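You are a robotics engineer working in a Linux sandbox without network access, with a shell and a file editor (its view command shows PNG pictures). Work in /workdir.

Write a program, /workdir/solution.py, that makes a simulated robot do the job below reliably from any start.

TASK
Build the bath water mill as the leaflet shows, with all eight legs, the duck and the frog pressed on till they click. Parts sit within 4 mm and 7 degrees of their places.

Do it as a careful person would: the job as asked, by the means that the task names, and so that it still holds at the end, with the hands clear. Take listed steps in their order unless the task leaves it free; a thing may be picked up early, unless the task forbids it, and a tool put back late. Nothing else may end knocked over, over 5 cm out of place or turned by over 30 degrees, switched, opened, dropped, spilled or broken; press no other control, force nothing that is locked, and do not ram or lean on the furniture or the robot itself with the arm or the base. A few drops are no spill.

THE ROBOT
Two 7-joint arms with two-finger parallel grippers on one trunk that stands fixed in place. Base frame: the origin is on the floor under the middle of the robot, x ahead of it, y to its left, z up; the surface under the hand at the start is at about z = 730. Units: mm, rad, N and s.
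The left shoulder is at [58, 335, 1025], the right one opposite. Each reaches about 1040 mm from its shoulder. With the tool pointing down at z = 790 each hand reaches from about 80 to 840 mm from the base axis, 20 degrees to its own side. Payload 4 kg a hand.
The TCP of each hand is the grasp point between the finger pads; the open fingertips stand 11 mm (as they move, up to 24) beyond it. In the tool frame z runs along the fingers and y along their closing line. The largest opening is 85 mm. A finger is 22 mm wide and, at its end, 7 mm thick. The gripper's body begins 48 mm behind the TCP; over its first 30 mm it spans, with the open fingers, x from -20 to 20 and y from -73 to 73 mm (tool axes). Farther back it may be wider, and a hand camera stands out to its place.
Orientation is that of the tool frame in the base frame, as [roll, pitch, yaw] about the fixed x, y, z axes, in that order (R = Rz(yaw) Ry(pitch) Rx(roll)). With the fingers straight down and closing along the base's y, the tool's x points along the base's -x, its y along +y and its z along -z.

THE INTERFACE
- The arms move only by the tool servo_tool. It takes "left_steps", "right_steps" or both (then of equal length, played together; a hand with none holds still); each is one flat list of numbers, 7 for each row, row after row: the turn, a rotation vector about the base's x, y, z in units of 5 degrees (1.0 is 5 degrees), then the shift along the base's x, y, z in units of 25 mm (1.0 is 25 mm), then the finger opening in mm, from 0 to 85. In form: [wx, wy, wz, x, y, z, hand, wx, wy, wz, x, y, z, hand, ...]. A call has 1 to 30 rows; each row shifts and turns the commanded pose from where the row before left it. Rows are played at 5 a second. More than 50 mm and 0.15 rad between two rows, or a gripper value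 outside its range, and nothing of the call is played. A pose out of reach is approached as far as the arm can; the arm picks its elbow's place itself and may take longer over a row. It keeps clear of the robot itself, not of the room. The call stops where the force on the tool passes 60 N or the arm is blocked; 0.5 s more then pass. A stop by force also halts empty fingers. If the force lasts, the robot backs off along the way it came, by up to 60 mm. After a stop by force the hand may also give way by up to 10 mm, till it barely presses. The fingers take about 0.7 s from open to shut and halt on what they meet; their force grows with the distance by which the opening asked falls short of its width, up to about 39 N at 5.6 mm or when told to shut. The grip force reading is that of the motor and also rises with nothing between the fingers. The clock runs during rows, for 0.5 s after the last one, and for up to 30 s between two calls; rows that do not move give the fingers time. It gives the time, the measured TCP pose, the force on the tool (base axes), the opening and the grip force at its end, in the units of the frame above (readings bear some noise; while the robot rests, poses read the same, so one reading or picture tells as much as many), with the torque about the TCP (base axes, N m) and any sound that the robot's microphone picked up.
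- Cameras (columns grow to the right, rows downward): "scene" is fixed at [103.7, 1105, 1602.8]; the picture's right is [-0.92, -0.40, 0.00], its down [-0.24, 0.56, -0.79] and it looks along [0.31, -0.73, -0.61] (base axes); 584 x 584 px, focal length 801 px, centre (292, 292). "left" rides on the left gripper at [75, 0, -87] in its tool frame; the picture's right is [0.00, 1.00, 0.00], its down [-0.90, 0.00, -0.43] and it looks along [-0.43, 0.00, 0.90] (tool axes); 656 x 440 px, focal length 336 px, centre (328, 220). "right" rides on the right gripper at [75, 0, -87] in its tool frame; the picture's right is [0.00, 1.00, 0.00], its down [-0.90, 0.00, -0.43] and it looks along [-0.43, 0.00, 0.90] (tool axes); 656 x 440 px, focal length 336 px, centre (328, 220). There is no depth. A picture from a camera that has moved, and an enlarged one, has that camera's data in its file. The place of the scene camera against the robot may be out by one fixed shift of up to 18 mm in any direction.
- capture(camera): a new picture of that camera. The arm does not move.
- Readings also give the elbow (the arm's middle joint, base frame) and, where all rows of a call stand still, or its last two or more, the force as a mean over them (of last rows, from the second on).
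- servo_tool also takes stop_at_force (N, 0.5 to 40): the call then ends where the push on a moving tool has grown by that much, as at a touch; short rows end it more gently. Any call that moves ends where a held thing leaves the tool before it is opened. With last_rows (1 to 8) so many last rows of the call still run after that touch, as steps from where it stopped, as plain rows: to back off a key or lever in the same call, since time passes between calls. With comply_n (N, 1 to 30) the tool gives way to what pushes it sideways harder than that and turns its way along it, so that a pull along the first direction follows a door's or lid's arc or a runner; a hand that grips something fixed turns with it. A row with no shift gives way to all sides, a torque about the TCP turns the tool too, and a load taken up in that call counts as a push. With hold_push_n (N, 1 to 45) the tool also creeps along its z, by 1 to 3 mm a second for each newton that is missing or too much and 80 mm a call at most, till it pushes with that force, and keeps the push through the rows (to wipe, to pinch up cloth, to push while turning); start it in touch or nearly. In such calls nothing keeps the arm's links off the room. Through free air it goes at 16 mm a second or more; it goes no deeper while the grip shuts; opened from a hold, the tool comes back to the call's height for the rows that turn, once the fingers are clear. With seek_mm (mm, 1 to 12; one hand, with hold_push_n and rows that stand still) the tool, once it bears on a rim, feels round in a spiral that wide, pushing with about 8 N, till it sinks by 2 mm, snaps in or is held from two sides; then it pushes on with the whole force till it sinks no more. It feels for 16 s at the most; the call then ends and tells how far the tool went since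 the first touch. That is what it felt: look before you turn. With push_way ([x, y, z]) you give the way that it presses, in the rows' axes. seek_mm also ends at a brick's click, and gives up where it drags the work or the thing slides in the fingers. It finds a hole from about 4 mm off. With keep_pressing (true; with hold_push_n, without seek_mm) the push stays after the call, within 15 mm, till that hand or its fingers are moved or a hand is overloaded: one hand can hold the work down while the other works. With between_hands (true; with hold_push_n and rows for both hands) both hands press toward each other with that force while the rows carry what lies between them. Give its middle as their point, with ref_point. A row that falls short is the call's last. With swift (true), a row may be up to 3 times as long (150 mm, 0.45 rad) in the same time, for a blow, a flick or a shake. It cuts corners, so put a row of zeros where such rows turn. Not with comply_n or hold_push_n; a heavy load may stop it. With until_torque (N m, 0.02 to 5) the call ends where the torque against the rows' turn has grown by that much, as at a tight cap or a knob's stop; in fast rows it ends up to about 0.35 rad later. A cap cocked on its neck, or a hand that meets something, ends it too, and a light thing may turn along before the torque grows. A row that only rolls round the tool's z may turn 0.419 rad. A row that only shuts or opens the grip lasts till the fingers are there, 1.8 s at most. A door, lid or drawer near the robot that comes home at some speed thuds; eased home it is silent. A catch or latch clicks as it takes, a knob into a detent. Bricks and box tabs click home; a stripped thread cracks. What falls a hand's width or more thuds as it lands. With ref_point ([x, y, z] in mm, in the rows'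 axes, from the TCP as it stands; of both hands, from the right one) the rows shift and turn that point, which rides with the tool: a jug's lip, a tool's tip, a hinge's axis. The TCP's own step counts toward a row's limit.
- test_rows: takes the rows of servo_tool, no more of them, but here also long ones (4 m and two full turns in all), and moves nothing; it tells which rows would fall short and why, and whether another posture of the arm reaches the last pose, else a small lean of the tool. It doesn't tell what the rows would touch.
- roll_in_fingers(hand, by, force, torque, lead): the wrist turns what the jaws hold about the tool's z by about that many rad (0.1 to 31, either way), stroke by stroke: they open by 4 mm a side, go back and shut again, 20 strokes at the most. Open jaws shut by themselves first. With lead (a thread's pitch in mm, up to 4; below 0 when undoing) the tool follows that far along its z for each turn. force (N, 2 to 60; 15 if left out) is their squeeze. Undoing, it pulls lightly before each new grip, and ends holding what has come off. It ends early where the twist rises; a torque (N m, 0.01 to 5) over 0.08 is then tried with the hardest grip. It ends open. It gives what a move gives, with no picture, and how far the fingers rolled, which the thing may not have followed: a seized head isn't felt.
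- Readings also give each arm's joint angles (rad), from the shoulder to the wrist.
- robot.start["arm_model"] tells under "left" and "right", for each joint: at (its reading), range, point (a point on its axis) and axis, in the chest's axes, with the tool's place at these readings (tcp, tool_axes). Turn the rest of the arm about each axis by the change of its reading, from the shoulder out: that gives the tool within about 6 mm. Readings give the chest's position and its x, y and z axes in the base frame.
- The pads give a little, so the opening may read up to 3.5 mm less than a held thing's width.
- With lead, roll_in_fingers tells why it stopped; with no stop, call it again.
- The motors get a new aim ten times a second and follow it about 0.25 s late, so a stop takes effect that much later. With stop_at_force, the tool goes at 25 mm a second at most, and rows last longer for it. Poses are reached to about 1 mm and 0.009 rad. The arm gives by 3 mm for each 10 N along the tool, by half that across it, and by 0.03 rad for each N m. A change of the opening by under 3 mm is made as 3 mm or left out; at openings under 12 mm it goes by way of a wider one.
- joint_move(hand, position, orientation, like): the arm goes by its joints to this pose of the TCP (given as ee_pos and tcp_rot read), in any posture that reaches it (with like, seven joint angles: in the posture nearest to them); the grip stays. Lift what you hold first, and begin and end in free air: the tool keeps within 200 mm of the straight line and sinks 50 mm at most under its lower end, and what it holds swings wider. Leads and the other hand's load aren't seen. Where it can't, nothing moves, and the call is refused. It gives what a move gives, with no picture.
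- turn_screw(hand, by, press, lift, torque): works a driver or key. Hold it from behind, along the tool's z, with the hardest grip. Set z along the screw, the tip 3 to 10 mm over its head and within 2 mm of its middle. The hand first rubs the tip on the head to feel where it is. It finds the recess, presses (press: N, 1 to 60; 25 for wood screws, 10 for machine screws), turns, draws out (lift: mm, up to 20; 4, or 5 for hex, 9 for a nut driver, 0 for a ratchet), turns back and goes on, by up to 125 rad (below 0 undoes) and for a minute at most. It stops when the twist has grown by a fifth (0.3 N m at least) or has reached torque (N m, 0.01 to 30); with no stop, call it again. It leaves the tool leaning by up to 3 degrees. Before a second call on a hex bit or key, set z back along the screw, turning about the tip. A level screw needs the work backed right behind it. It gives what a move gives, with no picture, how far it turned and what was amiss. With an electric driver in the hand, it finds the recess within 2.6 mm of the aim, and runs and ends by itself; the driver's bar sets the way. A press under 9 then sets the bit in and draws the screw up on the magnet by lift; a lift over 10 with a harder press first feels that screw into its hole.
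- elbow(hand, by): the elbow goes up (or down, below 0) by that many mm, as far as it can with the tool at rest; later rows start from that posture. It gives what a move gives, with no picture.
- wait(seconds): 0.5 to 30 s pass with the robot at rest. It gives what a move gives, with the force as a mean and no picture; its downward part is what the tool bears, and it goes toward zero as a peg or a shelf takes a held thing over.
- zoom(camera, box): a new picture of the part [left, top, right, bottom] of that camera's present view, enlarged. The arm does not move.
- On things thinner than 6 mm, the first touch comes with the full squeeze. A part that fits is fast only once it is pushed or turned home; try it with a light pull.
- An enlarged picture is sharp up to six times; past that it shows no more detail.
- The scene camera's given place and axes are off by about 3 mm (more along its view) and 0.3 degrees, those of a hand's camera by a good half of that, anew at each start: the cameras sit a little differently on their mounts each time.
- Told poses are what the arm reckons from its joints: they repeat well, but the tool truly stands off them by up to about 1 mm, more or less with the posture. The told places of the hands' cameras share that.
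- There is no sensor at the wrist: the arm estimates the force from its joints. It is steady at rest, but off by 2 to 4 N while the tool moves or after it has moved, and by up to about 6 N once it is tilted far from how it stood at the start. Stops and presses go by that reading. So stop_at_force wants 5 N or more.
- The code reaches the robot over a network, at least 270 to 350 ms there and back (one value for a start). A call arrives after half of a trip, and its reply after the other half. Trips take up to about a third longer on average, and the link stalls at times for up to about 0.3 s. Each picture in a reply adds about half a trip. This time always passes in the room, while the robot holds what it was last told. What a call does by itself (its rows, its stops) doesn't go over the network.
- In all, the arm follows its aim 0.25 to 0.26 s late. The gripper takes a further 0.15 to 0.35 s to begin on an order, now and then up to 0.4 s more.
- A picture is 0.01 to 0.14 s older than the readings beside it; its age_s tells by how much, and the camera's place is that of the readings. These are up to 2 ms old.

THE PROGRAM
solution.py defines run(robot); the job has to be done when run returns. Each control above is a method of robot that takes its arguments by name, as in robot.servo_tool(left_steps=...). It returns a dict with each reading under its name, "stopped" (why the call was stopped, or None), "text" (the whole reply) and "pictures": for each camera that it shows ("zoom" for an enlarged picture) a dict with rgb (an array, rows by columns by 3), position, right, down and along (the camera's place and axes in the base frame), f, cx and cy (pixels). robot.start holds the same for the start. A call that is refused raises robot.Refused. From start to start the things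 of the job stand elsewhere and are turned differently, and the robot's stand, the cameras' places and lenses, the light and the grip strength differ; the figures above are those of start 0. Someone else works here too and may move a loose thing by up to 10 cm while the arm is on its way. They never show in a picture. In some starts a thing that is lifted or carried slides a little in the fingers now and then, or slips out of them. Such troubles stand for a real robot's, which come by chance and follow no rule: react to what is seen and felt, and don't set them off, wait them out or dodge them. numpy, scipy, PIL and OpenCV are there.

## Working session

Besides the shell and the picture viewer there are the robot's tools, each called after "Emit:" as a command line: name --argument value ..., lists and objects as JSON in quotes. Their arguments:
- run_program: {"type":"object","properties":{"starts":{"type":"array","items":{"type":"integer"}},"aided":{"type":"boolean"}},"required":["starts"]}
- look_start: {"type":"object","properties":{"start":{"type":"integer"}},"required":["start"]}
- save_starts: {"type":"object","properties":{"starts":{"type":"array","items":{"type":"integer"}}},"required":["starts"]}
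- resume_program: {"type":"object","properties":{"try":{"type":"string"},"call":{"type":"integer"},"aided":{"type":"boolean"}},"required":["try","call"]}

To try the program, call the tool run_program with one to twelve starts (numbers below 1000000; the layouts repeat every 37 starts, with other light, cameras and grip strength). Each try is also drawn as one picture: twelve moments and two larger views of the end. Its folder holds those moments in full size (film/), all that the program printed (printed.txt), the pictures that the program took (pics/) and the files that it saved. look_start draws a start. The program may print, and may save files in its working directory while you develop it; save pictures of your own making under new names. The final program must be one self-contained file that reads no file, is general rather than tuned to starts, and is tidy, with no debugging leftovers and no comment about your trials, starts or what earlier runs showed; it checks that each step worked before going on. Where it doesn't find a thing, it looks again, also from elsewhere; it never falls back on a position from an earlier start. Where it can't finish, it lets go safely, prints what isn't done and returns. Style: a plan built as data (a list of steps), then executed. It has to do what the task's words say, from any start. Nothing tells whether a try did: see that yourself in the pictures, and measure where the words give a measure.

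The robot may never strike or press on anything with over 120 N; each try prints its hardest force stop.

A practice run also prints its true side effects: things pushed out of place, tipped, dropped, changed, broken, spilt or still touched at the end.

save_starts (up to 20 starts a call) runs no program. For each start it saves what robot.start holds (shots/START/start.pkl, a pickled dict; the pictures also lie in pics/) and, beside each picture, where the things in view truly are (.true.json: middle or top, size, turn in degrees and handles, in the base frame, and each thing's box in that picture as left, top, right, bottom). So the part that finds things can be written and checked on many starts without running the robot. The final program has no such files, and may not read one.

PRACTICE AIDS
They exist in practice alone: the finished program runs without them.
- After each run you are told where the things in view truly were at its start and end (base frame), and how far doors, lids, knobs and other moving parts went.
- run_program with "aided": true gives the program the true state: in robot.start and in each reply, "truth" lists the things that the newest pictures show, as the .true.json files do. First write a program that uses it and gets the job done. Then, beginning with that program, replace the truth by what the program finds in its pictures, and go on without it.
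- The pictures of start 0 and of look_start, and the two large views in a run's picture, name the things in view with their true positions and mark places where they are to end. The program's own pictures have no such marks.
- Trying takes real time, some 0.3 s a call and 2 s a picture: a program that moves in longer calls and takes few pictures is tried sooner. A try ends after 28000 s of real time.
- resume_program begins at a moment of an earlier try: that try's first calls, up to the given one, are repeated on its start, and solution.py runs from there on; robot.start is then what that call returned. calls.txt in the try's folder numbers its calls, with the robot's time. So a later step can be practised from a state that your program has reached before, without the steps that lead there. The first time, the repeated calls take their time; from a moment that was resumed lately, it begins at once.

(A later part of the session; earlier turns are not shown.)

Emit:
run_program --starts '[40,43,46,49,52,55,58,61]' --aided true

```text
start 40: the program ran to its end; ended at 5155 s after 2094 calls; force stops 0; side effects: wm high1 on the floor; picture: runs/038_start40/film.png
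truly, at the start (base frame, mm): water mill base middle [523.0, 73.0, 744.0], turned -88.0 degrees; yellow notched beam middle [510.0, 370.0, 755.0], turned -90.0 degrees; yellow notched beam middle [580.0, 436.0, 755.0], turned -75.0 degrees; orange paddle wheel middle [520.0, -134.0, 774.0], turned -89.0 degrees; pink paddle wheel middle [523.0, -241.0, 774.0], turned -89.0 degrees; white mill deck middle [627.0, -214.0, 764.0], turned -89.0 degrees; blue mill hopper middle [341.0, -101.0, 756.0], turned -29.0 degrees; blue mill hopper middle [426.0, -174.0, 764.0], turned 170.0 degrees; red mill leg middle [468.0, 388.0, 748.0], turned 108.0 degrees; green mill leg middle [459.0, 447.0, 748.0], turned -9.0 degrees; red mill leg middle [513.0, 569.0, 741.0], turned 71.0 degrees; green mill leg middle [361.0, 491.0, 748.0], turned 30.0 degrees; red mill leg middle [479.0, 559.0, 741.0], turned 52.0 degrees; green mill leg middle [407.0, 403.0, 749.0], turned 174.0 degrees; red mill leg middle [439.0, 255.0, 748.0], turned 27.0 degrees; green mill leg middle [355.0, 253.0, 748.0], turned 80.0 degrees
truly, at the end (base frame, mm): water mill base middle [524.0, 73.0, 744.0], turned -89.0 degrees; yellow notched beam middle [580.0, 74.0, 814.0], turned 91.0 degrees; yellow notched beam middle [508.0, 73.0, 814.0], turned 91.0 degrees; orange paddle wheel middle [543.0, 117.0, 812.0], turned 91.0 degrees; pink paddle wheel middle [544.0, 30.0, 812.0], turned -88.0 degrees; white mill deck middle [627.0, -214.0, 764.0], turned -89.0 degrees; blue mill hopper middle [341.0, -101.0, 756.0], turned -29.0 degrees; blue mill hopper middle [426.0, -174.0, 764.0], turned 170.0 degrees; red mill leg middle [505.0, 168.0, 777.0], turned 90.0 degrees; green mill leg middle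 [578.0, 169.0, 851.0], turned 95.0 degrees; red mill leg middle [577.0, 169.0, 777.0], turned -162.0 degrees; red mill leg middle [510.0, -22.0, 777.0], turned -126.0 degrees; green mill leg middle [510.0, -22.0, 851.0], turned -48.0 degrees; red mill leg middle [582.0, -21.0, 777.0], turned -71.0 degrees; green mill leg middle [582.0, -21.0, 851.0], turned -64.0 degrees; yellow duck figure middle [428.0, -287.0, 754.0], turned 71.0 degrees
9 done; Step 2: the red leg slipped out. Step 2: the red leg is not where it was. Step 2: the red leg slipped out. Step 3: the beam was dropped. Step 3: the beam slipped out. Step 3: the beam slipped out. Step 3: the beam was dropped. Step 4: the orange wheel was dropped. Step 4: the pink wheel was dropped. [5155 c2094] END real 2876

start 43: the program ran to its end; ended at 5448 s after 2174 calls; force stops 0; side effects: wm high3 on the floor; picture: runs/038_start43/film.png
truly, at the start (base frame, mm): water mill base middle [578.0, -9.0, 744.0], turned -95.0 degrees; yellow notched beam middle [558.0, 271.0, 755.0], turned -97.0 degrees; yellow notched beam middle [622.0, 263.0, 755.0], turned -97.0 degrees; orange paddle wheel middle [550.0, -227.0, 774.0], turned -90.0 degrees; pink paddle wheel middle [550.0, -334.0, 774.0], turned -90.0 degrees; white mill deck middle [655.0, -310.0, 764.0], turned -90.0 degrees; blue mill hopper middle [423.0, -165.0, 756.0], turned -49.0 degrees; blue mill hopper middle [352.0, -280.0, 747.0], turned -157.0 degrees; red mill leg middle [421.0, 358.0, 748.0], turned 61.0 degrees; green mill leg middle [513.0, 390.0, 748.0], turned 17.0 degrees; red mill leg middle [437.0, 314.0, 768.0], turned -97.0 degrees; green mill leg middle [523.0, 323.0, 749.0], turned -13.0 degrees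; red mill leg middle [467.0, 416.0, 747.0], turned 127.0 degrees; green mill leg middle [471.0, 357.0, 749.0], turned -26.0 degrees; red mill leg middle [382.0, 127.0, 741.0], turned 45.0 degrees; green mill leg middle [473.0, 160.0, 748.0], turned -118.0 degrees
truly, at the end (base frame, mm): water mill base middle [578.0, -9.0, 744.0], turned -95.0 degrees; yellow notched beam middle [562.0, -8.0, 814.0], turned 85.0 degrees; yellow notched beam middle [634.0, -14.0, 814.0], turned -95.0 degrees; orange paddle wheel middle [601.0, 33.0, 812.0], turned 85.0 degrees; pink paddle wheel middle [595.0, -53.0, 812.0], turned 85.0 degrees; white mill deck middle [655.0, -310.0, 764.0], turned -90.0 degrees; blue mill hopper middle [423.0, -165.0, 756.0], turned -49.0 degrees; blue mill hopper middle [352.0, -280.0, 747.0], turned -157.0 degrees; red mill leg middle [570.0, 87.0, 777.0], turned -135.0 degrees; green mill leg middle [627.0, -108.0, 851.0], turned -157.0 degrees; red mill leg middle [642.0, 81.0, 777.0], turned -75.0 degrees; green mill leg middle [642.0, 81.0, 851.0], turned 102.0 degrees; red mill leg middle [554.0, -102.0, 777.0], turned -154.0 degrees; green mill leg middle [570.0, 87.0, 851.0], turned -27.0 degrees; red mill leg middle [626.0, -108.0, 777.0], turned -80.0 degrees; green mill leg middle [400.0, 198.0, 11.0], turned 59.0 degrees
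11 done; Step 4: the orange wheel was dropped. Step 4: the pink wheel was dropped. Step 5: the green leg was dropped. Step 5: the green leg is not where it was. Step 5: the green leg was dropped. Step 5: the green leg is not where it was. Step 5: the green leg is not where it was. Step 5: the green leg is no [5448 c2174] END real 3019

start 46: the program ran to its end; ended at 3058 s after 1127 calls; force stops 0; side effects: none; picture: runs/038_start46/film.png
truly, at the start (base frame, mm): water mill base middle [521.0, 80.0, 744.0], turned -95.0 degrees; yellow notched beam middle [513.0, 366.0, 755.0], turned -87.0 degrees; yellow notched beam middle [577.0, 331.0, 755.0], turned -102.0 degrees; orange paddle wheel middle [529.0, -123.0, 774.0], turned -92.0 degrees; pink paddle wheel middle [521.0, -293.0, 774.0], turned 173.0 degrees; white mill deck middle [631.0, -210.0, 764.0], turned -92.0 degrees; blue mill hopper middle [370.0, -82.0, 764.0], turned 42.0 degrees; blue mill hopper middle [394.0, -172.0, 764.0], turned -154.0 degrees; red mill leg middle [421.0, 428.0, 748.0], turned -68.0 degrees; green mill leg middle [502.0, 508.0, 744.0], turned 101.0 degrees; red mill leg middle [452.0, 507.0, 740.0], turned 92.0 degrees; green mill leg middle [356.0, 446.0, 748.0], turned 166.0 degrees; red mill leg middle [365.0, 342.0, 748.0], turned -71.0 degrees; green mill leg middle [367.0, 510.0, 740.0], turned 159.0 degrees; red mill leg middle [316.0, 511.0, 740.0], turned -85.0 degrees; green mill leg middle [381.0, 263.0, 749.0], turned 20.0 degrees
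truly, at the end (base frame, mm): water mill base middle [521.0, 81.0, 744.0], turned -95.0 degrees; yellow notched beam middle [513.0, 366.0, 755.0], turned -87.0 degrees; yellow notched beam middle [577.0, 331.0, 755.0], turned -102.0 degrees; orange paddle wheel middle [529.0, -123.0, 774.0], turned -92.0 degrees; pink paddle wheel middle [521.0, -293.0, 774.0], turned 173.0 degrees; white mill deck middle [631.0, -210.0, 764.0], turned -92.0 degrees; blue mill hopper middle [370.0, -82.0, 764.0], turned 42.0 degrees; blue mill hopper middle [394.0, -172.0, 764.0], turned -154.0 degrees; red mill leg middle [569.0, -19.0, 777.0], turned 74.0 degrees; green mill leg middle [339.0, 49.0, 741.0], turned 0.0 degrees; red mill leg middle [513.0, 177.0, 777.0], turned 64.0 degrees; green mill leg middle [356.0, 446.0, 748.0], turned 166.0 degrees; red mill leg middle [585.0, 171.0, 777.0], turned -165.0 degrees; green mill leg middle [367.0, 510.0, 740.0], turned 159.0 degrees; red mill leg middle [157.0, 86.0, 56.0], turned 120.0 degrees; green mill leg middle [381.0, 263.0, 749.0], turned 20.0 degrees
3 done; Step 2: the red leg was dropped. Step 2: no loose red leg is known. Step 2: no loose red leg is known. Step 2: no loose red leg is known. Step 2: no loose red leg is known. Step 2: no loose red leg is known. Step 2: no loose red leg is known. Step 2: no loose red leg is known. Step 2: no loose red l [3058 c1127] END real 2298

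start 49: the program ran to its end; ended at 5863 s after 2395 calls; force stops 0; side effects: wm high0 on the floor; picture: runs/038_start49/film.png
truly, at the start (base frame, mm): water mill base middle [512.0, -66.0, 744.0], turned -85.0 degrees; yellow notched beam middle [610.0, 220.0, 755.0], turned -90.0 degrees; yellow notched beam middle [682.0, 153.0, 755.0], turned 89.0 degrees; orange paddle wheel middle [600.0, -277.0, 774.0], turned -90.0 degrees; pink paddle wheel middle [600.0, -384.0, 774.0], turned -90.0 degrees; white mill deck middle [705.0, -360.0, 764.0], turned -90.0 degrees; blue mill hopper middle [440.0, -240.0, 764.0], turned -89.0 degrees; blue mill hopper middle [477.0, -360.0, 766.0], turned -90.0 degrees; red mill leg middle [515.0, 294.0, 748.0], turned 35.0 degrees; green mill leg middle [399.0, 293.0, 741.0], turned -13.0 degrees; red mill leg middle [462.0, 193.0, 749.0], turned 1.0 degrees; green mill leg middle [407.0, 418.0, 741.0], turned -36.0 degrees; red mill leg middle [515.0, 186.0, 749.0], turned -27.0 degrees; green mill leg middle [543.0, 232.0, 749.0], turned 95.0 degrees; red mill leg middle [459.0, 139.0, 748.0], turned 55.0 degrees; green mill leg middle [540.0, 136.0, 768.0], turned -90.0 degrees
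truly, at the end (base frame, mm): water mill base middle [511.0, -65.0, 744.0], turned -85.0 degrees; yellow notched beam middle [495.0, -67.0, 814.0], turned 95.0 degrees; yellow notched beam middle [567.0, -60.0, 814.0], turned 95.0 degrees; orange paddle wheel middle [528.0, -21.0, 812.0], turned 95.0 degrees; pink paddle wheel middle [535.0, -106.0, 812.0], turned -85.0 degrees; white mill deck middle [705.0, -360.0, 764.0], turned -90.0 degrees; blue mill hopper middle [440.0, -240.0, 764.0], turned -89.0 degrees; blue mill hopper middle [477.0, -360.0, 766.0], turned -90.0 degrees; red mill leg middle [503.0, -161.0, 777.0], turned 174.0 degrees; green mill leg middle [288.0, 123.0, 11.0], turned -69.0 degrees; red mill leg middle [558.0, 34.0, 777.0], turned -151.0 degrees; green mill leg middle [503.0, -162.0, 851.0], turned -86.0 degrees; red mill leg middle [487.0, 28.0, 777.0], turned 110.0 degrees; green mill leg middle [559.0, 34.0, 851.0], turned 51.0 degrees; red mill leg middle [575.0, -155.0, 777.0], turned 173.0 degrees; green mill leg middle [575.0, -155.0, 851.0], turned 41.0 degrees
11 done; Step 2: the red leg has moved. Step 4: the orange wheel was dropped. Step 4: the pink wheel was dropped. Step 4: the pink wheel slipped out. Step 5: the green leg was dropped. Step 5: the green leg was dropped. Step 5: the green leg is not where it was. Step 5: the green leg is not where it was. Ste [5863 c2394] END real 3217

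start 52: the program ran to its end; ended at 4064 s after 1696 calls; force stops 0; side effects: wm high1 on the floor; picture: runs/038_start52/film.png
truly, at the start (base frame, mm): water mill base middle [578.0, 4.0, 744.0], turned -13.0 degrees; yellow notched beam middle [610.0, 320.0, 755.0], turned -90.0 degrees; yellow notched beam middle [675.0, 320.0, 755.0], turned -90.0 degrees; orange paddle wheel middle [603.0, -185.0, 774.0], turned -85.0 degrees; pink paddle wheel middle [613.0, -291.0, 774.0], turned -85.0 degrees; white mill deck middle [767.0, -320.0, 761.0], turned -73.0 degrees; blue mill hopper middle [455.0, -147.0, 764.0], turned 93.0 degrees; blue mill hopper middle [425.0, -322.0, 747.0], turned 126.0 degrees; red mill leg middle [490.0, 514.0, 741.0], turned 69.0 degrees; green mill leg middle [548.0, 548.0, 741.0], turned -87.0 degrees; red mill leg middle [465.0, 350.0, 749.0], turned -178.0 degrees; green mill leg middle [498.0, 401.0, 748.0], turned 168.0 degrees; red mill leg middle [602.0, 467.0, 742.0], turned 24.0 degrees; green mill leg middle [539.0, 327.0, 748.0], turned 43.0 degrees; red mill leg middle [414.0, 247.0, 740.0], turned 145.0 degrees; green mill leg middle [418.0, 352.0, 740.0], turned -50.0 degrees
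truly, at the end (base frame, mm): water mill base middle [579.0, 4.0, 744.0], turned -13.0 degrees; yellow notched beam middle [591.0, 59.0, 814.0], turned 167.0 degrees; yellow notched beam middle [575.0, -11.0, 814.0], turned -13.0 degrees; orange paddle wheel middle [542.0, 35.0, 812.0], turned -13.0 degrees; pink paddle wheel middle [625.0, 15.0, 812.0], turned -13.0 degrees; white mill deck middle [767.0, -320.0, 761.0], turned -73.0 degrees; blue mill hopper middle [455.0, -147.0, 764.0], turned 93.0 degrees; blue mill hopper middle [425.0, -322.0, 747.0], turned 126.0 degrees; red mill leg middle [667.0, -33.0, 777.0], turned 154.0 degrees; green mill leg middle [684.0, 37.0, 851.0], turned 43.0 degrees; red mill leg middle [482.0, 10.0, 777.0], turned -122.0 degrees; green mill leg middle [511.0, 81.0, 11.0], turned 16.0 degrees; red mill leg middle [684.0, 37.0, 777.0], turned 81.0 degrees; green mill leg middle [499.0, 81.0, 851.0], turned 75.0 degrees; red mill leg middle [499.0, 80.0, 777.0], turned -75.0 degrees; green mill leg middle [668.0, -32.0, 851.0], turned -157.0 degrees
11 done; Step 2: the red leg slipped out. Step 2: the red leg slipped out. Step 5: the green leg was dropped. Step 5: the green leg was dropped. Step 5: no loose green leg is known. Step 5: no loose green leg is known. Step 5: no loose green leg is known. Step 5: no loose green leg is known. Step 5: no loose [4064 c1696] END real 2414

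start 55: the program ran to its end; ended at 2785 s after 1223 calls; force stops 0; side effects: none; picture: runs/038_start55/film.png
truly, at the start (base frame, mm): water mill base middle [565.0, 30.0, 744.0], turned -90.0 degrees; yellow notched beam middle [560.0, 320.0, 755.0], turned -90.0 degrees; yellow notched beam middle [625.0, 320.0, 755.0], turned -90.0 degrees; orange paddle wheel middle [559.0, -171.0, 774.0], turned -87.0 degrees; pink paddle wheel middle [522.0, -289.0, 773.0], turned 4.0 degrees; white mill deck middle [704.0, -329.0, 760.0], turned 80.0 degrees; blue mill hopper middle [405.0, -114.0, 756.0], turned -85.0 degrees; blue mill hopper middle [412.0, -273.0, 764.0], turned -7.0 degrees; red mill leg middle [412.0, 293.0, 748.0], turned -53.0 degrees; green mill leg middle [405.0, 457.0, 740.0], turned 64.0 degrees; red mill leg middle [495.0, 465.0, 743.0], turned 177.0 degrees; green mill leg middle [467.0, 370.0, 748.0], turned 21.0 degrees; red mill leg middle [548.0, 489.0, 741.0], turned 140.0 degrees; green mill leg middle [521.0, 264.0, 748.0], turned -6.0 degrees; red mill leg middle [610.0, 181.0, 740.0], turned 7.0 degrees; green mill leg middle [403.0, 177.0, 740.0], turned 155.0 degrees
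truly, at the end (base frame, mm): water mill base middle [565.0, 30.0, 744.0], turned -90.0 degrees; yellow notched beam middle [622.0, 30.0, 814.0], turned -90.0 degrees; yellow notched beam middle [589.0, 144.0, 755.0], turned -89.0 degrees; orange paddle wheel middle [559.0, -171.0, 774.0], turned -87.0 degrees; pink paddle wheel middle [522.0, -289.0, 773.0], turned 4.0 degrees; white mill deck middle [704.0, -329.0, 760.0], turned 80.0 degrees; blue mill hopper middle [405.0, -114.0, 756.0], turned -85.0 degrees; blue mill hopper middle [412.0, -273.0, 764.0], turned -7.0 degrees; red mill leg middle [621.0, 125.0, 777.0], turned -88.0 degrees; green mill leg middle [405.0, 457.0, 740.0], turned 64.0 degrees; red mill leg middle [549.0, -65.0, 777.0], turned -170.0 degrees; green mill leg middle [467.0, 370.0, 748.0], turned 21.0 degrees; red mill leg middle [621.0, -65.0, 777.0], turned -68.0 degrees; green mill leg middle [516.0, 265.0, 749.0], turned 173.0 degrees; red mill leg middle [549.0, 125.0, 777.0], turned -171.0 degrees; green mill leg middle [403.0, 177.0, 740.0], turned 155.0 degrees
5 done; Step 3: the beam was dropped. Step 3: the beam slipped out. Step 3: the fingers missed the beam. Step 3: the beam slipped out. Step 3: the fingers missed the beam. Step 3: the beam slipped out. Step 3: the beam slipped out. Step 3: the fingers missed the beam. Step 3: the beam slipped out. Step 3: t [2784 c1221] END real 1698

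start 58: the program ran to its end; ended at 3291 s after 1422 calls; force stops 0; side effects: none; picture: runs/038_start58/film.png
truly, at the start (base frame, mm): water mill base middle [430.0, 99.0, 744.0], turned -5.0 degrees; yellow notched beam middle [499.0, 381.0, 755.0], turned -86.0 degrees; yellow notched beam middle [567.0, 333.0, 755.0], turned 87.0 degrees; orange paddle wheel middle [493.0, -122.0, 774.0], turned -88.0 degrees; pink paddle wheel middle [497.0, -228.0, 774.0], turned -88.0 degrees; white mill deck middle [601.0, -200.0, 764.0], turned -88.0 degrees; blue mill hopper middle [410.0, -142.0, 755.0], turned 50.0 degrees; blue mill hopper middle [373.0, -209.0, 766.0], turned -88.0 degrees; red mill leg middle [304.0, 568.0, 741.0], turned 131.0 degrees; green mill leg middle [438.0, 437.0, 748.0], turned 61.0 degrees; red mill leg middle [446.0, 369.0, 748.0], turned -87.0 degrees; green mill leg middle [410.0, 521.0, 740.0], turned 94.0 degrees; red mill leg middle [354.0, 353.0, 748.0], turned 35.0 degrees; green mill leg middle [432.0, 348.0, 768.0], turned -86.0 degrees; red mill leg middle [337.0, 294.0, 746.0], turned 113.0 degrees; green mill leg middle [432.0, 256.0, 748.0], turned 37.0 degrees
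truly, at the end (base frame, mm): water mill base middle [431.0, 99.0, 744.0], turned -5.0 degrees; yellow notched beam middle [429.0, 82.0, 814.0], turned 175.0 degrees; yellow notched beam middle [433.0, 185.0, 754.0], turned 174.0 degrees; orange paddle wheel middle [389.0, 127.0, 783.0], turned -176.0 degrees; pink paddle wheel middle [474.0, 119.0, 783.0], turned 4.0 degrees; white mill deck middle [435.0, 129.0, 853.0], turned 174.0 degrees; blue mill hopper middle [410.0, -142.0, 755.0], turned 50.0 degrees; blue mill hopper middle [373.0, -209.0, 766.0], turned -88.0 degrees; red mill leg middle [335.0, 92.0, 777.0], turned 44.0 degrees; green mill leg middle [342.0, 230.0, 745.0], turned -52.0 degrees; red mill leg middle [524.0, 74.0, 777.0], turned -92.0 degrees; green mill leg middle [334.0, 89.0, 851.0], turned 46.0 degrees; red mill leg middle [342.0, 164.0, 777.0], turned -59.0 degrees; green mill leg middle [531.0, 212.0, 745.0], turned -176.0 degrees; red mill leg middle [531.0, 146.0, 777.0], turned -9.0 degrees; green mill leg middle [523.0, 70.0, 851.0], turned -105.0 degrees
10 done; Step 2: the red leg slipped out. Step 2: the red leg slipped out. Step 3: the beam was dropped. Step 4: the orange wheel was dropped. Step 6: the deck was dropped. Step 6: the deck was dropped. Step 6: the deck is not where it was. Step 6: the deck is not where it was. Step 6: the deck is not where  [3291 c1422] END real 2037

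start 61: the program ran to its end; ended at 2612 s after 1307 calls; force stops 0; side effects: none; picture: runs/038_start61/film.png
truly, at the start (base frame, mm): water mill base middle [555.0, -81.0, 744.0], turned -4.0 degrees; yellow notched beam middle [560.0, 220.0, 755.0], turned -90.0 degrees; yellow notched beam middle [625.0, 220.0, 755.0], turned -90.0 degrees; orange paddle wheel middle [532.0, -286.0, 774.0], turned -81.0 degrees; pink paddle wheel middle [548.0, -391.0, 774.0], turned -81.0 degrees; white mill deck middle [648.0, -352.0, 764.0], turned -81.0 degrees; blue mill hopper middle [396.0, -240.0, 756.0], turned -73.0 degrees; blue mill hopper middle [468.0, -363.0, 755.0], turned 172.0 degrees; red mill leg middle [385.0, 314.0, 740.0], turned 174.0 degrees; green mill leg middle [621.0, 376.0, 740.0], turned 137.0 degrees; red mill leg middle [474.0, 366.0, 740.0], turned -1.0 degrees; green mill leg middle [490.0, 248.0, 768.0], turned -90.0 degrees; red mill leg middle [506.0, 210.0, 748.0], turned 14.0 degrees; green mill leg middle [380.0, 243.0, 740.0], turned -2.0 degrees; red mill leg middle [380.0, 34.0, 741.0], turned -145.0 degrees; green mill leg middle [461.0, 45.0, 741.0], turned 31.0 degrees
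truly, at the end (base frame, mm): water mill base middle [555.0, -81.0, 744.0], turned -4.0 degrees; yellow notched beam middle [554.0, -98.0, 813.0], turned -4.0 degrees; yellow notched beam middle [560.0, -25.0, 813.0], turned -4.0 degrees; orange paddle wheel middle [514.0, -58.0, 812.0], turned -5.0 degrees; pink paddle wheel middle [600.0, -65.0, 812.0], turned 175.0 degrees; white mill deck middle [557.0, -62.0, 888.0], turned -4.0 degrees; blue mill hopper middle [499.0, -57.0, 887.0], turned 130.0 degrees; blue mill hopper middle [615.0, -66.0, 887.0], turned 124.0 degrees; red mill leg middle [460.0, -90.0, 777.0], turned -117.0 degrees; green mill leg middle [649.0, -105.0, 851.0], turned 140.0 degrees; red mill leg middle [465.0, -18.0, 777.0], turned 32.0 degrees; green mill leg middle [655.0, -32.0, 851.0], turned -113.0 degrees; red mill leg middle [649.0, -104.0, 777.0], turned -163.0 degrees; green mill leg middle [465.0, -18.0, 851.0], turned 157.0 degrees; red mill leg middle [654.0, -32.0, 777.0], turned -60.0 degrees; green mill leg middle [460.0, -90.0, 851.0], turned 91.0 degrees
17 done; Step 5: the green leg was dropped. Step 5: the green leg is not where it was. Step 7: the hopper has moved. Step 7: the hopper is not where it was. Step 7: the hopper was dropped. The mill is built.  frog 0.80 yaw -1.2 base -0.3 [2612 c1307] END real 1687
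```

```bash
cd /workdir; ls; wc -l src/*; ls tries 2>/dev/null | tail -20
```

```text
build.sh
dev
old
ortho.py
pics
runs
sheet.py
shots
solution.py
src
start0
stats.py
tmp
   100 src/10_geom.py
   177 src/20_shapes.py
   246 src/30_vision.py
    62 src/33_kinds.py
   190 src/35_search.py
    71 src/40_chain.py
    71 src/42_relief.py
   136 src/44_grasps.py
   187 src/46_hand.py
   137 src/50_planner.py
   272 src/60_bench.py
   427 src/70_job.py
  2076 total
```

```bash
cd /workdir; cat src/70_job.py
```

```text
# ---------------------------------------------------------------- the job

class Step:
    """One part to put on: the leaflet's step, the kind of part, its seat on the base and whether it clicks."""

    def __init__(self, number, kind, at, clicks=False, facing=0):
        self.number, self.kind, self.seat, self.clicks = number, kind, pose(at, turn(EZ, facing)), clicks


POSTS = [(x, y + CENTRE_LINE) for x, y in CORNERS]
BEAM_LEVEL = BASE_TOP + LEG_LENGTH
DECK_LEVEL = BEAM_LEVEL + BEAM_HEIGHT + LEG_LENGTH
HOPPER_LEVEL = DECK_LEVEL + DECK_THICKNESS - HOPPER_STEM
PLAN = [
    *(Step(2, RED_LEG, (x, y, BASE_TOP), clicks=True) for x, y in POSTS),
    *(Step(3, BEAM, (0, CENTRE_LINE + y, BEAM_LEVEL)) for y in (-BEAM_GAP, BEAM_GAP)),
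    Step(4, ORANGE_WHEEL, (-NOTCH, CENTRE_LINE, BEAM_LEVEL + AXLE_SEAT)),
    Step(4, PINK_WHEEL, (NOTCH, CENTRE_LINE, BEAM_LEVEL + AXLE_SEAT)),
    *(Step(5, GREEN_LEG, (x, y, BEAM_LEVEL + BEAM_HEIGHT), clicks=True) for x, y in POSTS),
    Step(6, DECK, (0, CENTRE_LINE, DECK_LEVEL)),
    *(Step(7, HOPPER, (x, CENTRE_LINE, HOPPER_LEVEL)) for x in (-HOPPER_HOLE, HOPPER_HOLE)),
    Step(8, FROG, (*FROG_STUD, BASE_TOP), clicks=True, facing=-90),
    Step(8, DUCK, (0, CENTRE_LINE, DECK_LEVEL + PEDESTAL), clicks=True, facing=-90),
]

TRIES, PLACE_MM, PLACE_DEGREES = 24, 4.5, 6
PULL, RELEASE_GAPS = 45, (5, 4, 3, 2.5)
LEANS = np.r_[ONCE, [pose(rot=turn(axis, degrees)) for axis in (EX, EY) for degrees in (-5, -2.5, 2.5, 5)]]


class Stuck(Exception):
    """The job cannot go on."""


class Job(Bench):
    """Carries out a plan."""

    def __init__(self, robot, plan):
        super().__init__(robot)
        self.plan, self.pulls = plan, 0

    def seat(self, step):
        return self.base.pose @ step.seat

    def to_do(self):
        return [step for step in self.plan if not any(t.step is step for t in self.things)]

    def on_mill(self, thing):
        return np.all(np.abs(point(inverse(self.base.pose), thing.middle)[:2]) < (128, 83))

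    def is_home(self, thing, where, step):
        """Whether a part, seen at that pose, is as the step wants it."""
        mm, degrees = apart(nearest_twin(thing.kind, self.seat(step), where), where)
        return thing.clicked and mm < 2 * PLACE_MM if step.clicks else mm < PLACE_MM and degrees < PLACE_DEGREES

    def book(self, thing, step):
        thing.step, thing.pose = step, nearest_twin(thing.kind, self.seat(step), thing.pose)

    # -- choosing

    def options(self, thing, *gone, grasps=None):
        grasps = grasps or HANDLING[thing.kind].grasps
        return Options(self.hands, self.relief(*gone), self.relief(thing, *gone), thing, grasps)

    def parts_for(self, step):
        return [t for t in self.loose() if t.kind is step.kind]

    def choose(self, step, parts, *gone):
        """The best move that takes one of these parts to the step's seat, or to a rest on the way there."""
        seat, options = self.seat(step), [self.options(t, *gone) for t in parts]
        moves = [o.direct(seat) for o in options]
        if min((m.cost for m in moves if m), default=np.inf) > 2 * REGRASP:
            options.sort(key=lambda o: o.picks.min())
            moves += [o.by_rest(self.table, seat) for o in options[:2]]
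        return min(filter(None, moves), key=lambda m: m.cost, default=None)

    def put_aside(self, thing, *gone):
        """A move that takes a part to a free spot, by a nudged grasp if no other will do."""
        grasps = HANDLING[thing.kind].grasps
        moves = (self.options(thing, *gone, grasps=each).by_rest(self.table) for each in (grasps, nudged(grasps)))
        return next(filter(None, moves), None)

    def uncover(self, thing):
        """A move that takes a laid part off the mill again, if that helps to get at a loose one."""
        pinned = BEAM if any(t.kind is GREEN_LEG for t in self.built()) else None
        laid = [t for t in self.built()[1:] if not t.step.clicks and t.kind is not pinned]
        laid.sort(key=lambda t: (-t.step.number, np.linalg.norm(t.middle - thing.middle)))
        move = laid and self.put_aside(thing, *laid) and self.put_aside(laid[0])
        if not move:
            return None
        move.thing.step = None
        return move

    def make_room(self, step, enough):
        """A move that takes away a loose thing near the step's seat or parts; with enough, one that frees the way."""
        parts = self.parts_for(step)
        spots = np.concatenate([apply(t.pose, t.shape.corners) for t in parts] + [self.seat(step)[None, :3, 3]])
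        gaps = {t: t.shape.beyond(spots, t.pose).min() for t in self.loose() if t not in parts}
        for thing in sorted((t for t in gaps if gaps[t] < 90), key=gaps.get):
            if self.put_aside(thing) and (not enough or self.choose(step, parts, thing)):
                self.inspect(thing)
                move = self.put_aside(thing)
                if move:
                    return move
        return None

    def tidy_mill(self, step):
        """Looks at loose parts on the mill: books those that are home, and gives a move for one that isn't."""
        for thing in [t for t in self.loose() if self.on_mill(t)]:
            self.inspect(thing)
            home = [s for s in self.to_do() if s.kind is thing.kind and self.is_home(thing, thing.pose, s)]
            if home:
                self.book(thing, home[0])
                continue
            thing.clicked = False
            wanted = thing.kind is step.kind and step in self.to_do()
            move = (wanted and self.choose(step, [thing])) or self.put_aside(thing) or self.uncover(thing)
            if move:
                return move
        return None

    def next_move(self, step):
        """A move towards a step, planned on a close look at the part that it takes; None if no part can be taken."""
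        parts, seen = self.parts_for(step), []
        if not parts:
            raise Lost(f'no loose {step.kind.name} is known')
        while True:
            move = self.choose(step, seen[-1:]) or self.choose(step, parts)
            unseen = [t for t in ([move.thing] if move else parts) if t not in seen]
            if not unseen:
                return move
            seen.append(unseen[0])
            self.inspect(unseen[0], move and move.hand)

    def get_out(self, step):
        """A move or else a push that brings one of the step's parts out of a tight place."""
        options = [self.options(t) for t in self.parts_for(step)]
        moves = [self.put_aside(o.thing) for o in options if not np.isfinite(o.picks).any()]
        if not any(moves):
            moves = [push for o in options for push in o.pushes(self.table, self.base.pose[:3, :3])]
        return min((m for m in moves if m and np.isfinite(m.cost)), key=lambda m: m.cost, default=None)

    def frog_out_of_reach(self):
        """Whether the hands would hardly get round the finished mill to the frog's seat."""
        step, grasps = next(s for s in self.plan if s.kind is FROG), HANDLING[FROG].grasps
        mill = [Thing(s.kind, self.seat(s)) for s in self.plan[:self.plan.index(step)]]
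        cost = grasp_costs(self.hands, Relief(self.known(*self.loose()) + mill), self.seat(step)[None], ONCE, grasps)[0]
        return cost[..., grasps.firm].min() > 1.5

    # -- handling

    def headway(self, tool):
        """How far above a pose the open hand is clear of everything."""
        heights = np.arange(40, 200, 10)
        room = self.relief().clearance(shifted(tool, np.outer(heights - 8, EZ)), hand_skin(WIDE))
        return heights[np.argmax(room > 4)]

    def confirm(self, hand, thing):
        """A last look from above the grasp, which makes sure that the part still lies there."""
        views, others = [hand.view(thing.middle, thing.shape.reach + 15)], self.known(thing)
        found = fit(thing.shape, thing.pose, views, others, (1.5, 1.5, 1.5, 1.5, 1.5, 0.5), COARSE[1:], slack=0.2)
        rival = refine(thing.kind, thing.pose, views, others, spread=(1.5, 1.5, 30, 30, 30, 0.5))
        moved = rival.share > found.share + 0.1 and not thing.kind.alike(rival.pose, thing.pose, 4, 10)
        if moved or (found.count > 40 and found.share < 0.35):
            thing.pose = rival.pose if moved else thing.pose
            raise Mishap(f'the {thing.kind.name} has moved')
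        thing.pose = found.pose

    def pick_up(self, move):
        hand, thing = move.hand, move.thing
        self.park(hand.other)
        if move.rest is None and hand.other.bias is None:
            self.look_at_mill(hand)
        hand.fingers(WIDE)
        goal = thing.pose @ move.grasp
        self.travel(hand, shifted(goal, self.headway(goal) * EZ))
        self.confirm(hand, thing)
        goal = thing.pose @ move.grasp
        hand.fingers(move.width + 2 * move.gap)
        hand.go(shifted(goal, 30 * EZ), guard=10)
        if not hand.glide(goal, 3, guard=7) and apart(hand.tool, goal)[0] > 2.5:
            hand.shunned.append(goal)
            raise Mishap(f'the fingers met something by the {thing.kind.name}')
        hand.fingers(0)
        if not -7 < hand.width - move.width < 6:
            hand.shunned.append(goal)
            hand.fingers(max(move.width, hand.width) + 2 * move.gap)
            raise Mishap(f'the fingers missed the {thing.kind.name}')
        hand.held, hand.grip = thing, pinched(thing.kind, inverse(hand.tool) @ thing.pose, inverse(move.grasp))
        hand.first_grip, hand.first_width, hand.source = hand.grip, hand.width, thing.pose
        hand.rise(12, 4)
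        hand.rise(40)
        self.measure(hand, [hand.view()])

    def push_free(self, push):
        """Pushes a part that the fingers cannot get round into the open."""
        hand, thing, start, way = push.hand, push.thing, push.start, unit(push.stroke)
        self.park(hand.other)
        hand.fingers(0)
        self.travel(hand, shifted(start, 30 * EZ), guard=10)
        hand.go(start, 3, guard=7)
        hand.shunned.append(start)
        hand.glide(shifted(start, push.stroke), 3, guard=8)
        thing.pose = shifted(thing.pose, max((hand.tool[:3, 3] - start[:3, 3]) @ way - RUN_UP, 0) * way)
        hand.glide(shifted(hand.tool, -RUN_UP * way), 4, guard=8)
        hand.rise(self.headway(hand.tool))
        hand.fingers(WIDE)

    def draw_near(self):
        """Draws the bare base some way towards the robot, by the frog's stud."""
        self.pulls += 1
        self.look_at_mill(self.hands[int(self.base.middle[1] < 0)])
        stud = self.base.pose @ pose((*FROG_STUD, BASE_TOP))
        cost, twin, _ = grasp_costs(self.hands, self.relief(), stud[None], ROUND, STUD_GRASPS, PICK_GAPS)
        if not np.isfinite(cost).any():
            raise Mishap('the base cannot be drawn nearer')
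        side, _, grasp = np.unravel_index(cost.argmin(), cost.shape)
        hand, goal = self.hands[side], stud @ ROUND[twin[side, 0, grasp]] @ STUD_GRASPS.pose[grasp]
        self.park(hand.other)
        hand.fingers(30)
        self.travel(hand, shifted(goal, 30 * EZ), guard=10)
        hand.go(goal, 3, guard=7)
        hand.fingers(0)
        hand.glide(shifted(hand.tool, -PULL * EX), 2, guard=14)
        self.put_mill(shifted(self.base.pose, (hand.tool - goal)[:3, 3] * (1, 1, 0)))
        self.let_go(hand)
        self.survey()

    def measure(self, hand, views):
        """Finds how the held part sits in the fingers, which it may have slid in; tells whether it was seen."""
        thing = hand.held
        regripped = abs(hand.width - hand.first_width) > 2
        found, slid = fit_in_hand(thing, hand.tool, hand.first_grip, views, self.known(thing), regripped)
        if found.share < 0.25:
            return False
        thing.pose, hand.grip = found.pose, inverse(hand.tool) @ found.pose
        if slid and len(views) > 1:
            hand.first_grip = hand.grip
        return True

    def holding_pose(self, hand, targets, twins=None):
        """The best tool pose that has the held part at one of the targets, or None. A part that can swivel between
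        the pads may lean a little there, if the hand needs the room."""
        kind = hand.held.kind
        twins, leans = kind.twins if twins is None else twins, ONCE if HANDLING[kind].flat else LEANS
        degrees = apart(leans, pose())[1]
        grasps = Grasps(leans @ inverse(hand.grip), np.full(len(leans), hand.width), 1.2 * degrees, None)
        (cost,), (twin,), _ = grasp_costs([hand], self.relief(), targets, twins, grasps, (1.5,), 35)
        if not np.isfinite(cost).any():
            return None
        target, lean = np.unravel_index(cost.argmin(), cost.shape)
        return targets[target] @ twins[twin[target, lean]] @ grasps.pose[lean]

    def seating_pose(self, hand, target, twins=None):
        goal = self.holding_pose(hand, target[None], twins)
        if goal is None:
            raise Mishap(f'the {hand.held.kind.name} is not held fit for its seat')
        return goal

    def let_go(self, hand):
        """Opens the fingers as far as there is room for, and lifts them off."""
        relief = self.relief()
        room = [relief.clearance(hand.tool[None], hand_skin(hand.width, gap))[0] for gap in RELEASE_GAPS]
        hand.held = None
        hand.fingers(hand.width + 2 * RELEASE_GAPS[np.minimum(room, TIGHTEST).argmax()])
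        hand.rise(15, 4)
        hand.rise(self.headway(hand.tool))
        hand.fingers(WIDE)

    def set_down(self, hand, rest=None):
        """Leaves the held part at a rest; without one, or if that can't be, at any; else where it came from."""
        thing = hand.held
        goal = None if rest is None else self.holding_pose(hand, rest[None])
        if goal is None:
            goal = self.holding_pose(hand, rest_poses(thing.kind, self.relief(), self.table))
        if goal is None:
            goal = hand.source @ inverse(hand.grip)
        rest = goal @ hand.grip
        self.travel(hand, shifted(goal, 30 * EZ), guard=10)
        self.measure(hand, [hand.view()])
        goal, unloaded = nearest_twin(thing.kind, rest, thing.pose) @ inverse(hand.grip), hand.read('ft_force')[2]
        hand.shunned.append(goal)
        if hand.glide(shifted(goal, 14 * EZ), guard=8):
            hand.glide(shifted(goal, -2.5 * EZ), 1.2, guard=5)
        if hand.tool[2, 3] - goal[2, 3] > 3:
            hand.press(8)
        hand.ease_off(unloaded)
        self.let_go(hand)

    def line_up(self, hand, step, height):
        """Brings the held part to that height straight over its seat, by sight; gives the tool pose that seats it."""
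        thing = hand.held
        for _ in range(6):
            if not self.measure(hand, self.watch(hand)):
                raise Mishap(f'the {thing.kind.name} is not to be seen in the fingers')
            goal = self.seating_pose(hand, nearest_twin(thing.kind, self.seat(step), thing.pose), ONCE)
            corners = apply(hand.grip, thing.shape.corners)
            miss = apply(shifted(goal, height * EZ), corners) - apply(hand.tool, corners)
            if np.all(np.abs(miss) < (0.6, 0.6, 1.5)):
                break
            hand.go(shifted(goal, height * EZ), 4, guard=8)
        return goal

    def slide_on(self, hand, goal, seek):
        """Lowers the held part till it is seated, feeling for the way in if it catches; tells whether it is."""
        hand.glide(goal, 1.2, guard=6)
        for short, options in ((2.5, {}), (5, {'seek_mm': seek})):
            if hand.tool[2, 3] - goal[2, 3] > short and not hand.held.clicked:
                hand.press(10, **options)
        return hand.held.clicked or abs(hand.tool[2, 3] - goal[2, 3]) < 5

    def fit_part(self, hand, step):
        """Puts the held part on its seat, and presses it home if it is one that clicks."""
        thing, rise = hand.held, HANDLING[step.kind].rise
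        self.travel(hand, shifted(self.seating_pose(hand, self.seat(step)), (rise + 14) * EZ), guard=10)
        for seek in (2.5, 3.5, 4.5):
            goal, unloaded = self.line_up(hand, step, rise), hand.read('ft_force')[2]
            seated = self.slide_on(hand, goal, seek)
            for newtons in (22, 28, 34) if seated and step.clicks else ():
                if not thing.clicked:
                    hand.press(newtons)
            hand.ease_off(unloaded)
            if thing.clicked or (seated and not step.clicks):
                self.let_go(hand)
                return self.check(hand, thing, step)
            hand.go(shifted(goal, (rise + 2) * EZ), 4)
        hand.shunned.append(goal)
        hand.other.bias = None
        raise Mishap(f'the {thing.kind.name} does not go onto its seat')

    def check(self, hand, placed, step):
        """Books the part if it is seen on its seat; so too the topmost of the parts that are only laid on."""
        views = self.watch(hand)
        self.book(placed, step)
        laid = [t for t in self.built()[1:] if not t.step.clicks]
        laid = [t for t in laid if t.step.number == max(u.step.number for u in laid) and t is not placed]
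        for thing in [placed] + laid:
            found = fit(thing.shape, thing.pose, views, self.known(thing), (3, 3, 3, 2, 2, 2), depth=0.005)
            home = found.share > 0.35 and self.is_home(thing, found.pose, thing.step)
            if (thing is placed or found.count > 100) and not home:
                thing.step, thing.pose = None, found.pose

    def recover(self, lost):
        """Gets the hands free and empty after a mishap."""
        for hand in self.hands:
            if hand.held is not None and hand.held.clicked:
                self.let_go(hand)
            hand.back_off(40)
            if hand.held is not None:
                self.measure(hand, [hand.view()])
        if lost:
            self.survey()
        for hand in self.hands:
            if hand.held is not None:
                self.park(hand.other)
                self.set_down(hand)

    def advance(self, step):
        """Makes one move towards a step."""
        if len(self.built()) == 1 and self.pulls < 3 and self.frog_out_of_reach():
            self.draw_near()
            return
        move = self.tidy_mill(step)
        if move is None and step not in self.to_do():
            return
        move = (move or self.next_move(step) or self.make_room(step, enough=True) or self.get_out(step)
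                or self.make_room(step, enough=False))
        if move is None:
            raise Lost(f'no way to take a {step.kind.name}')
        if isinstance(move, Push):
            self.push_free(move)
            return
        self.pick_up(move)
        if move.rest is None:
            self.fit_part(move.hand, step)
        else:
            self.set_down(move.hand, move.rest)

    def execute(self):
        """Works through the plan in the leaflet's order; like parts go to their farthest seats first."""
        self.survey()
        if self.base.pose is None:
            raise Stuck('the base is not to be found')
        groups = itertools.groupby(self.plan, lambda step: step.kind)
        self.plan = [step for _, group in groups for step in sorted(group, key=lambda s: -self.seat(s)[0, 3])]
        tries, trouble, known = Counter(), None, 0
        while self.to_do():
            step = self.to_do()[0]
            tries[step] += 1
            if tries[step] > TRIES:
                raise Stuck(f'the {step.kind.name} would not go on')
            try:
                if trouble:
                    self.recover(isinstance(trouble, Lost) or len(self.known()) < known)
                trouble, known = None, len(self.known())
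                self.advance(step)
            except Mishap as mishap:
                trouble = mishap
                tries[step] += 2 * isinstance(mishap, Lost)
                print(f'Step {step.number}: {mishap}.')

    def withdraw(self):
        """Puts down what is still held, in the end on whatever is under it, and takes the hands clear."""
        for hand in self.hands:
            for attempt in range(4):
                with contextlib.suppress(Mishap):
                    if hand.held is not None and attempt < 2:
                        self.recover(False)
                    elif hand.held is not None:
                        below = shifted(hand.tool, (TABLE - hand.tool[2, 3]) * EZ)
                        if not hand.glide(below, 4, guard=6):
                            self.let_go(hand)
                    if hand.post is not None:
                        self.park(hand)


def run(robot):
    job = Job(robot, PLAN)
    try:
        job.execute()
    except (Stuck, Mishap) as trouble:
        print(f'Stopped: {trouble}.')
    job.withdraw()
    for step in job.to_do():
        print(f'Not done: step {step.number}, the {step.kind.name}.')
    if not job.to_do():
        print('The mill is built.')
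```

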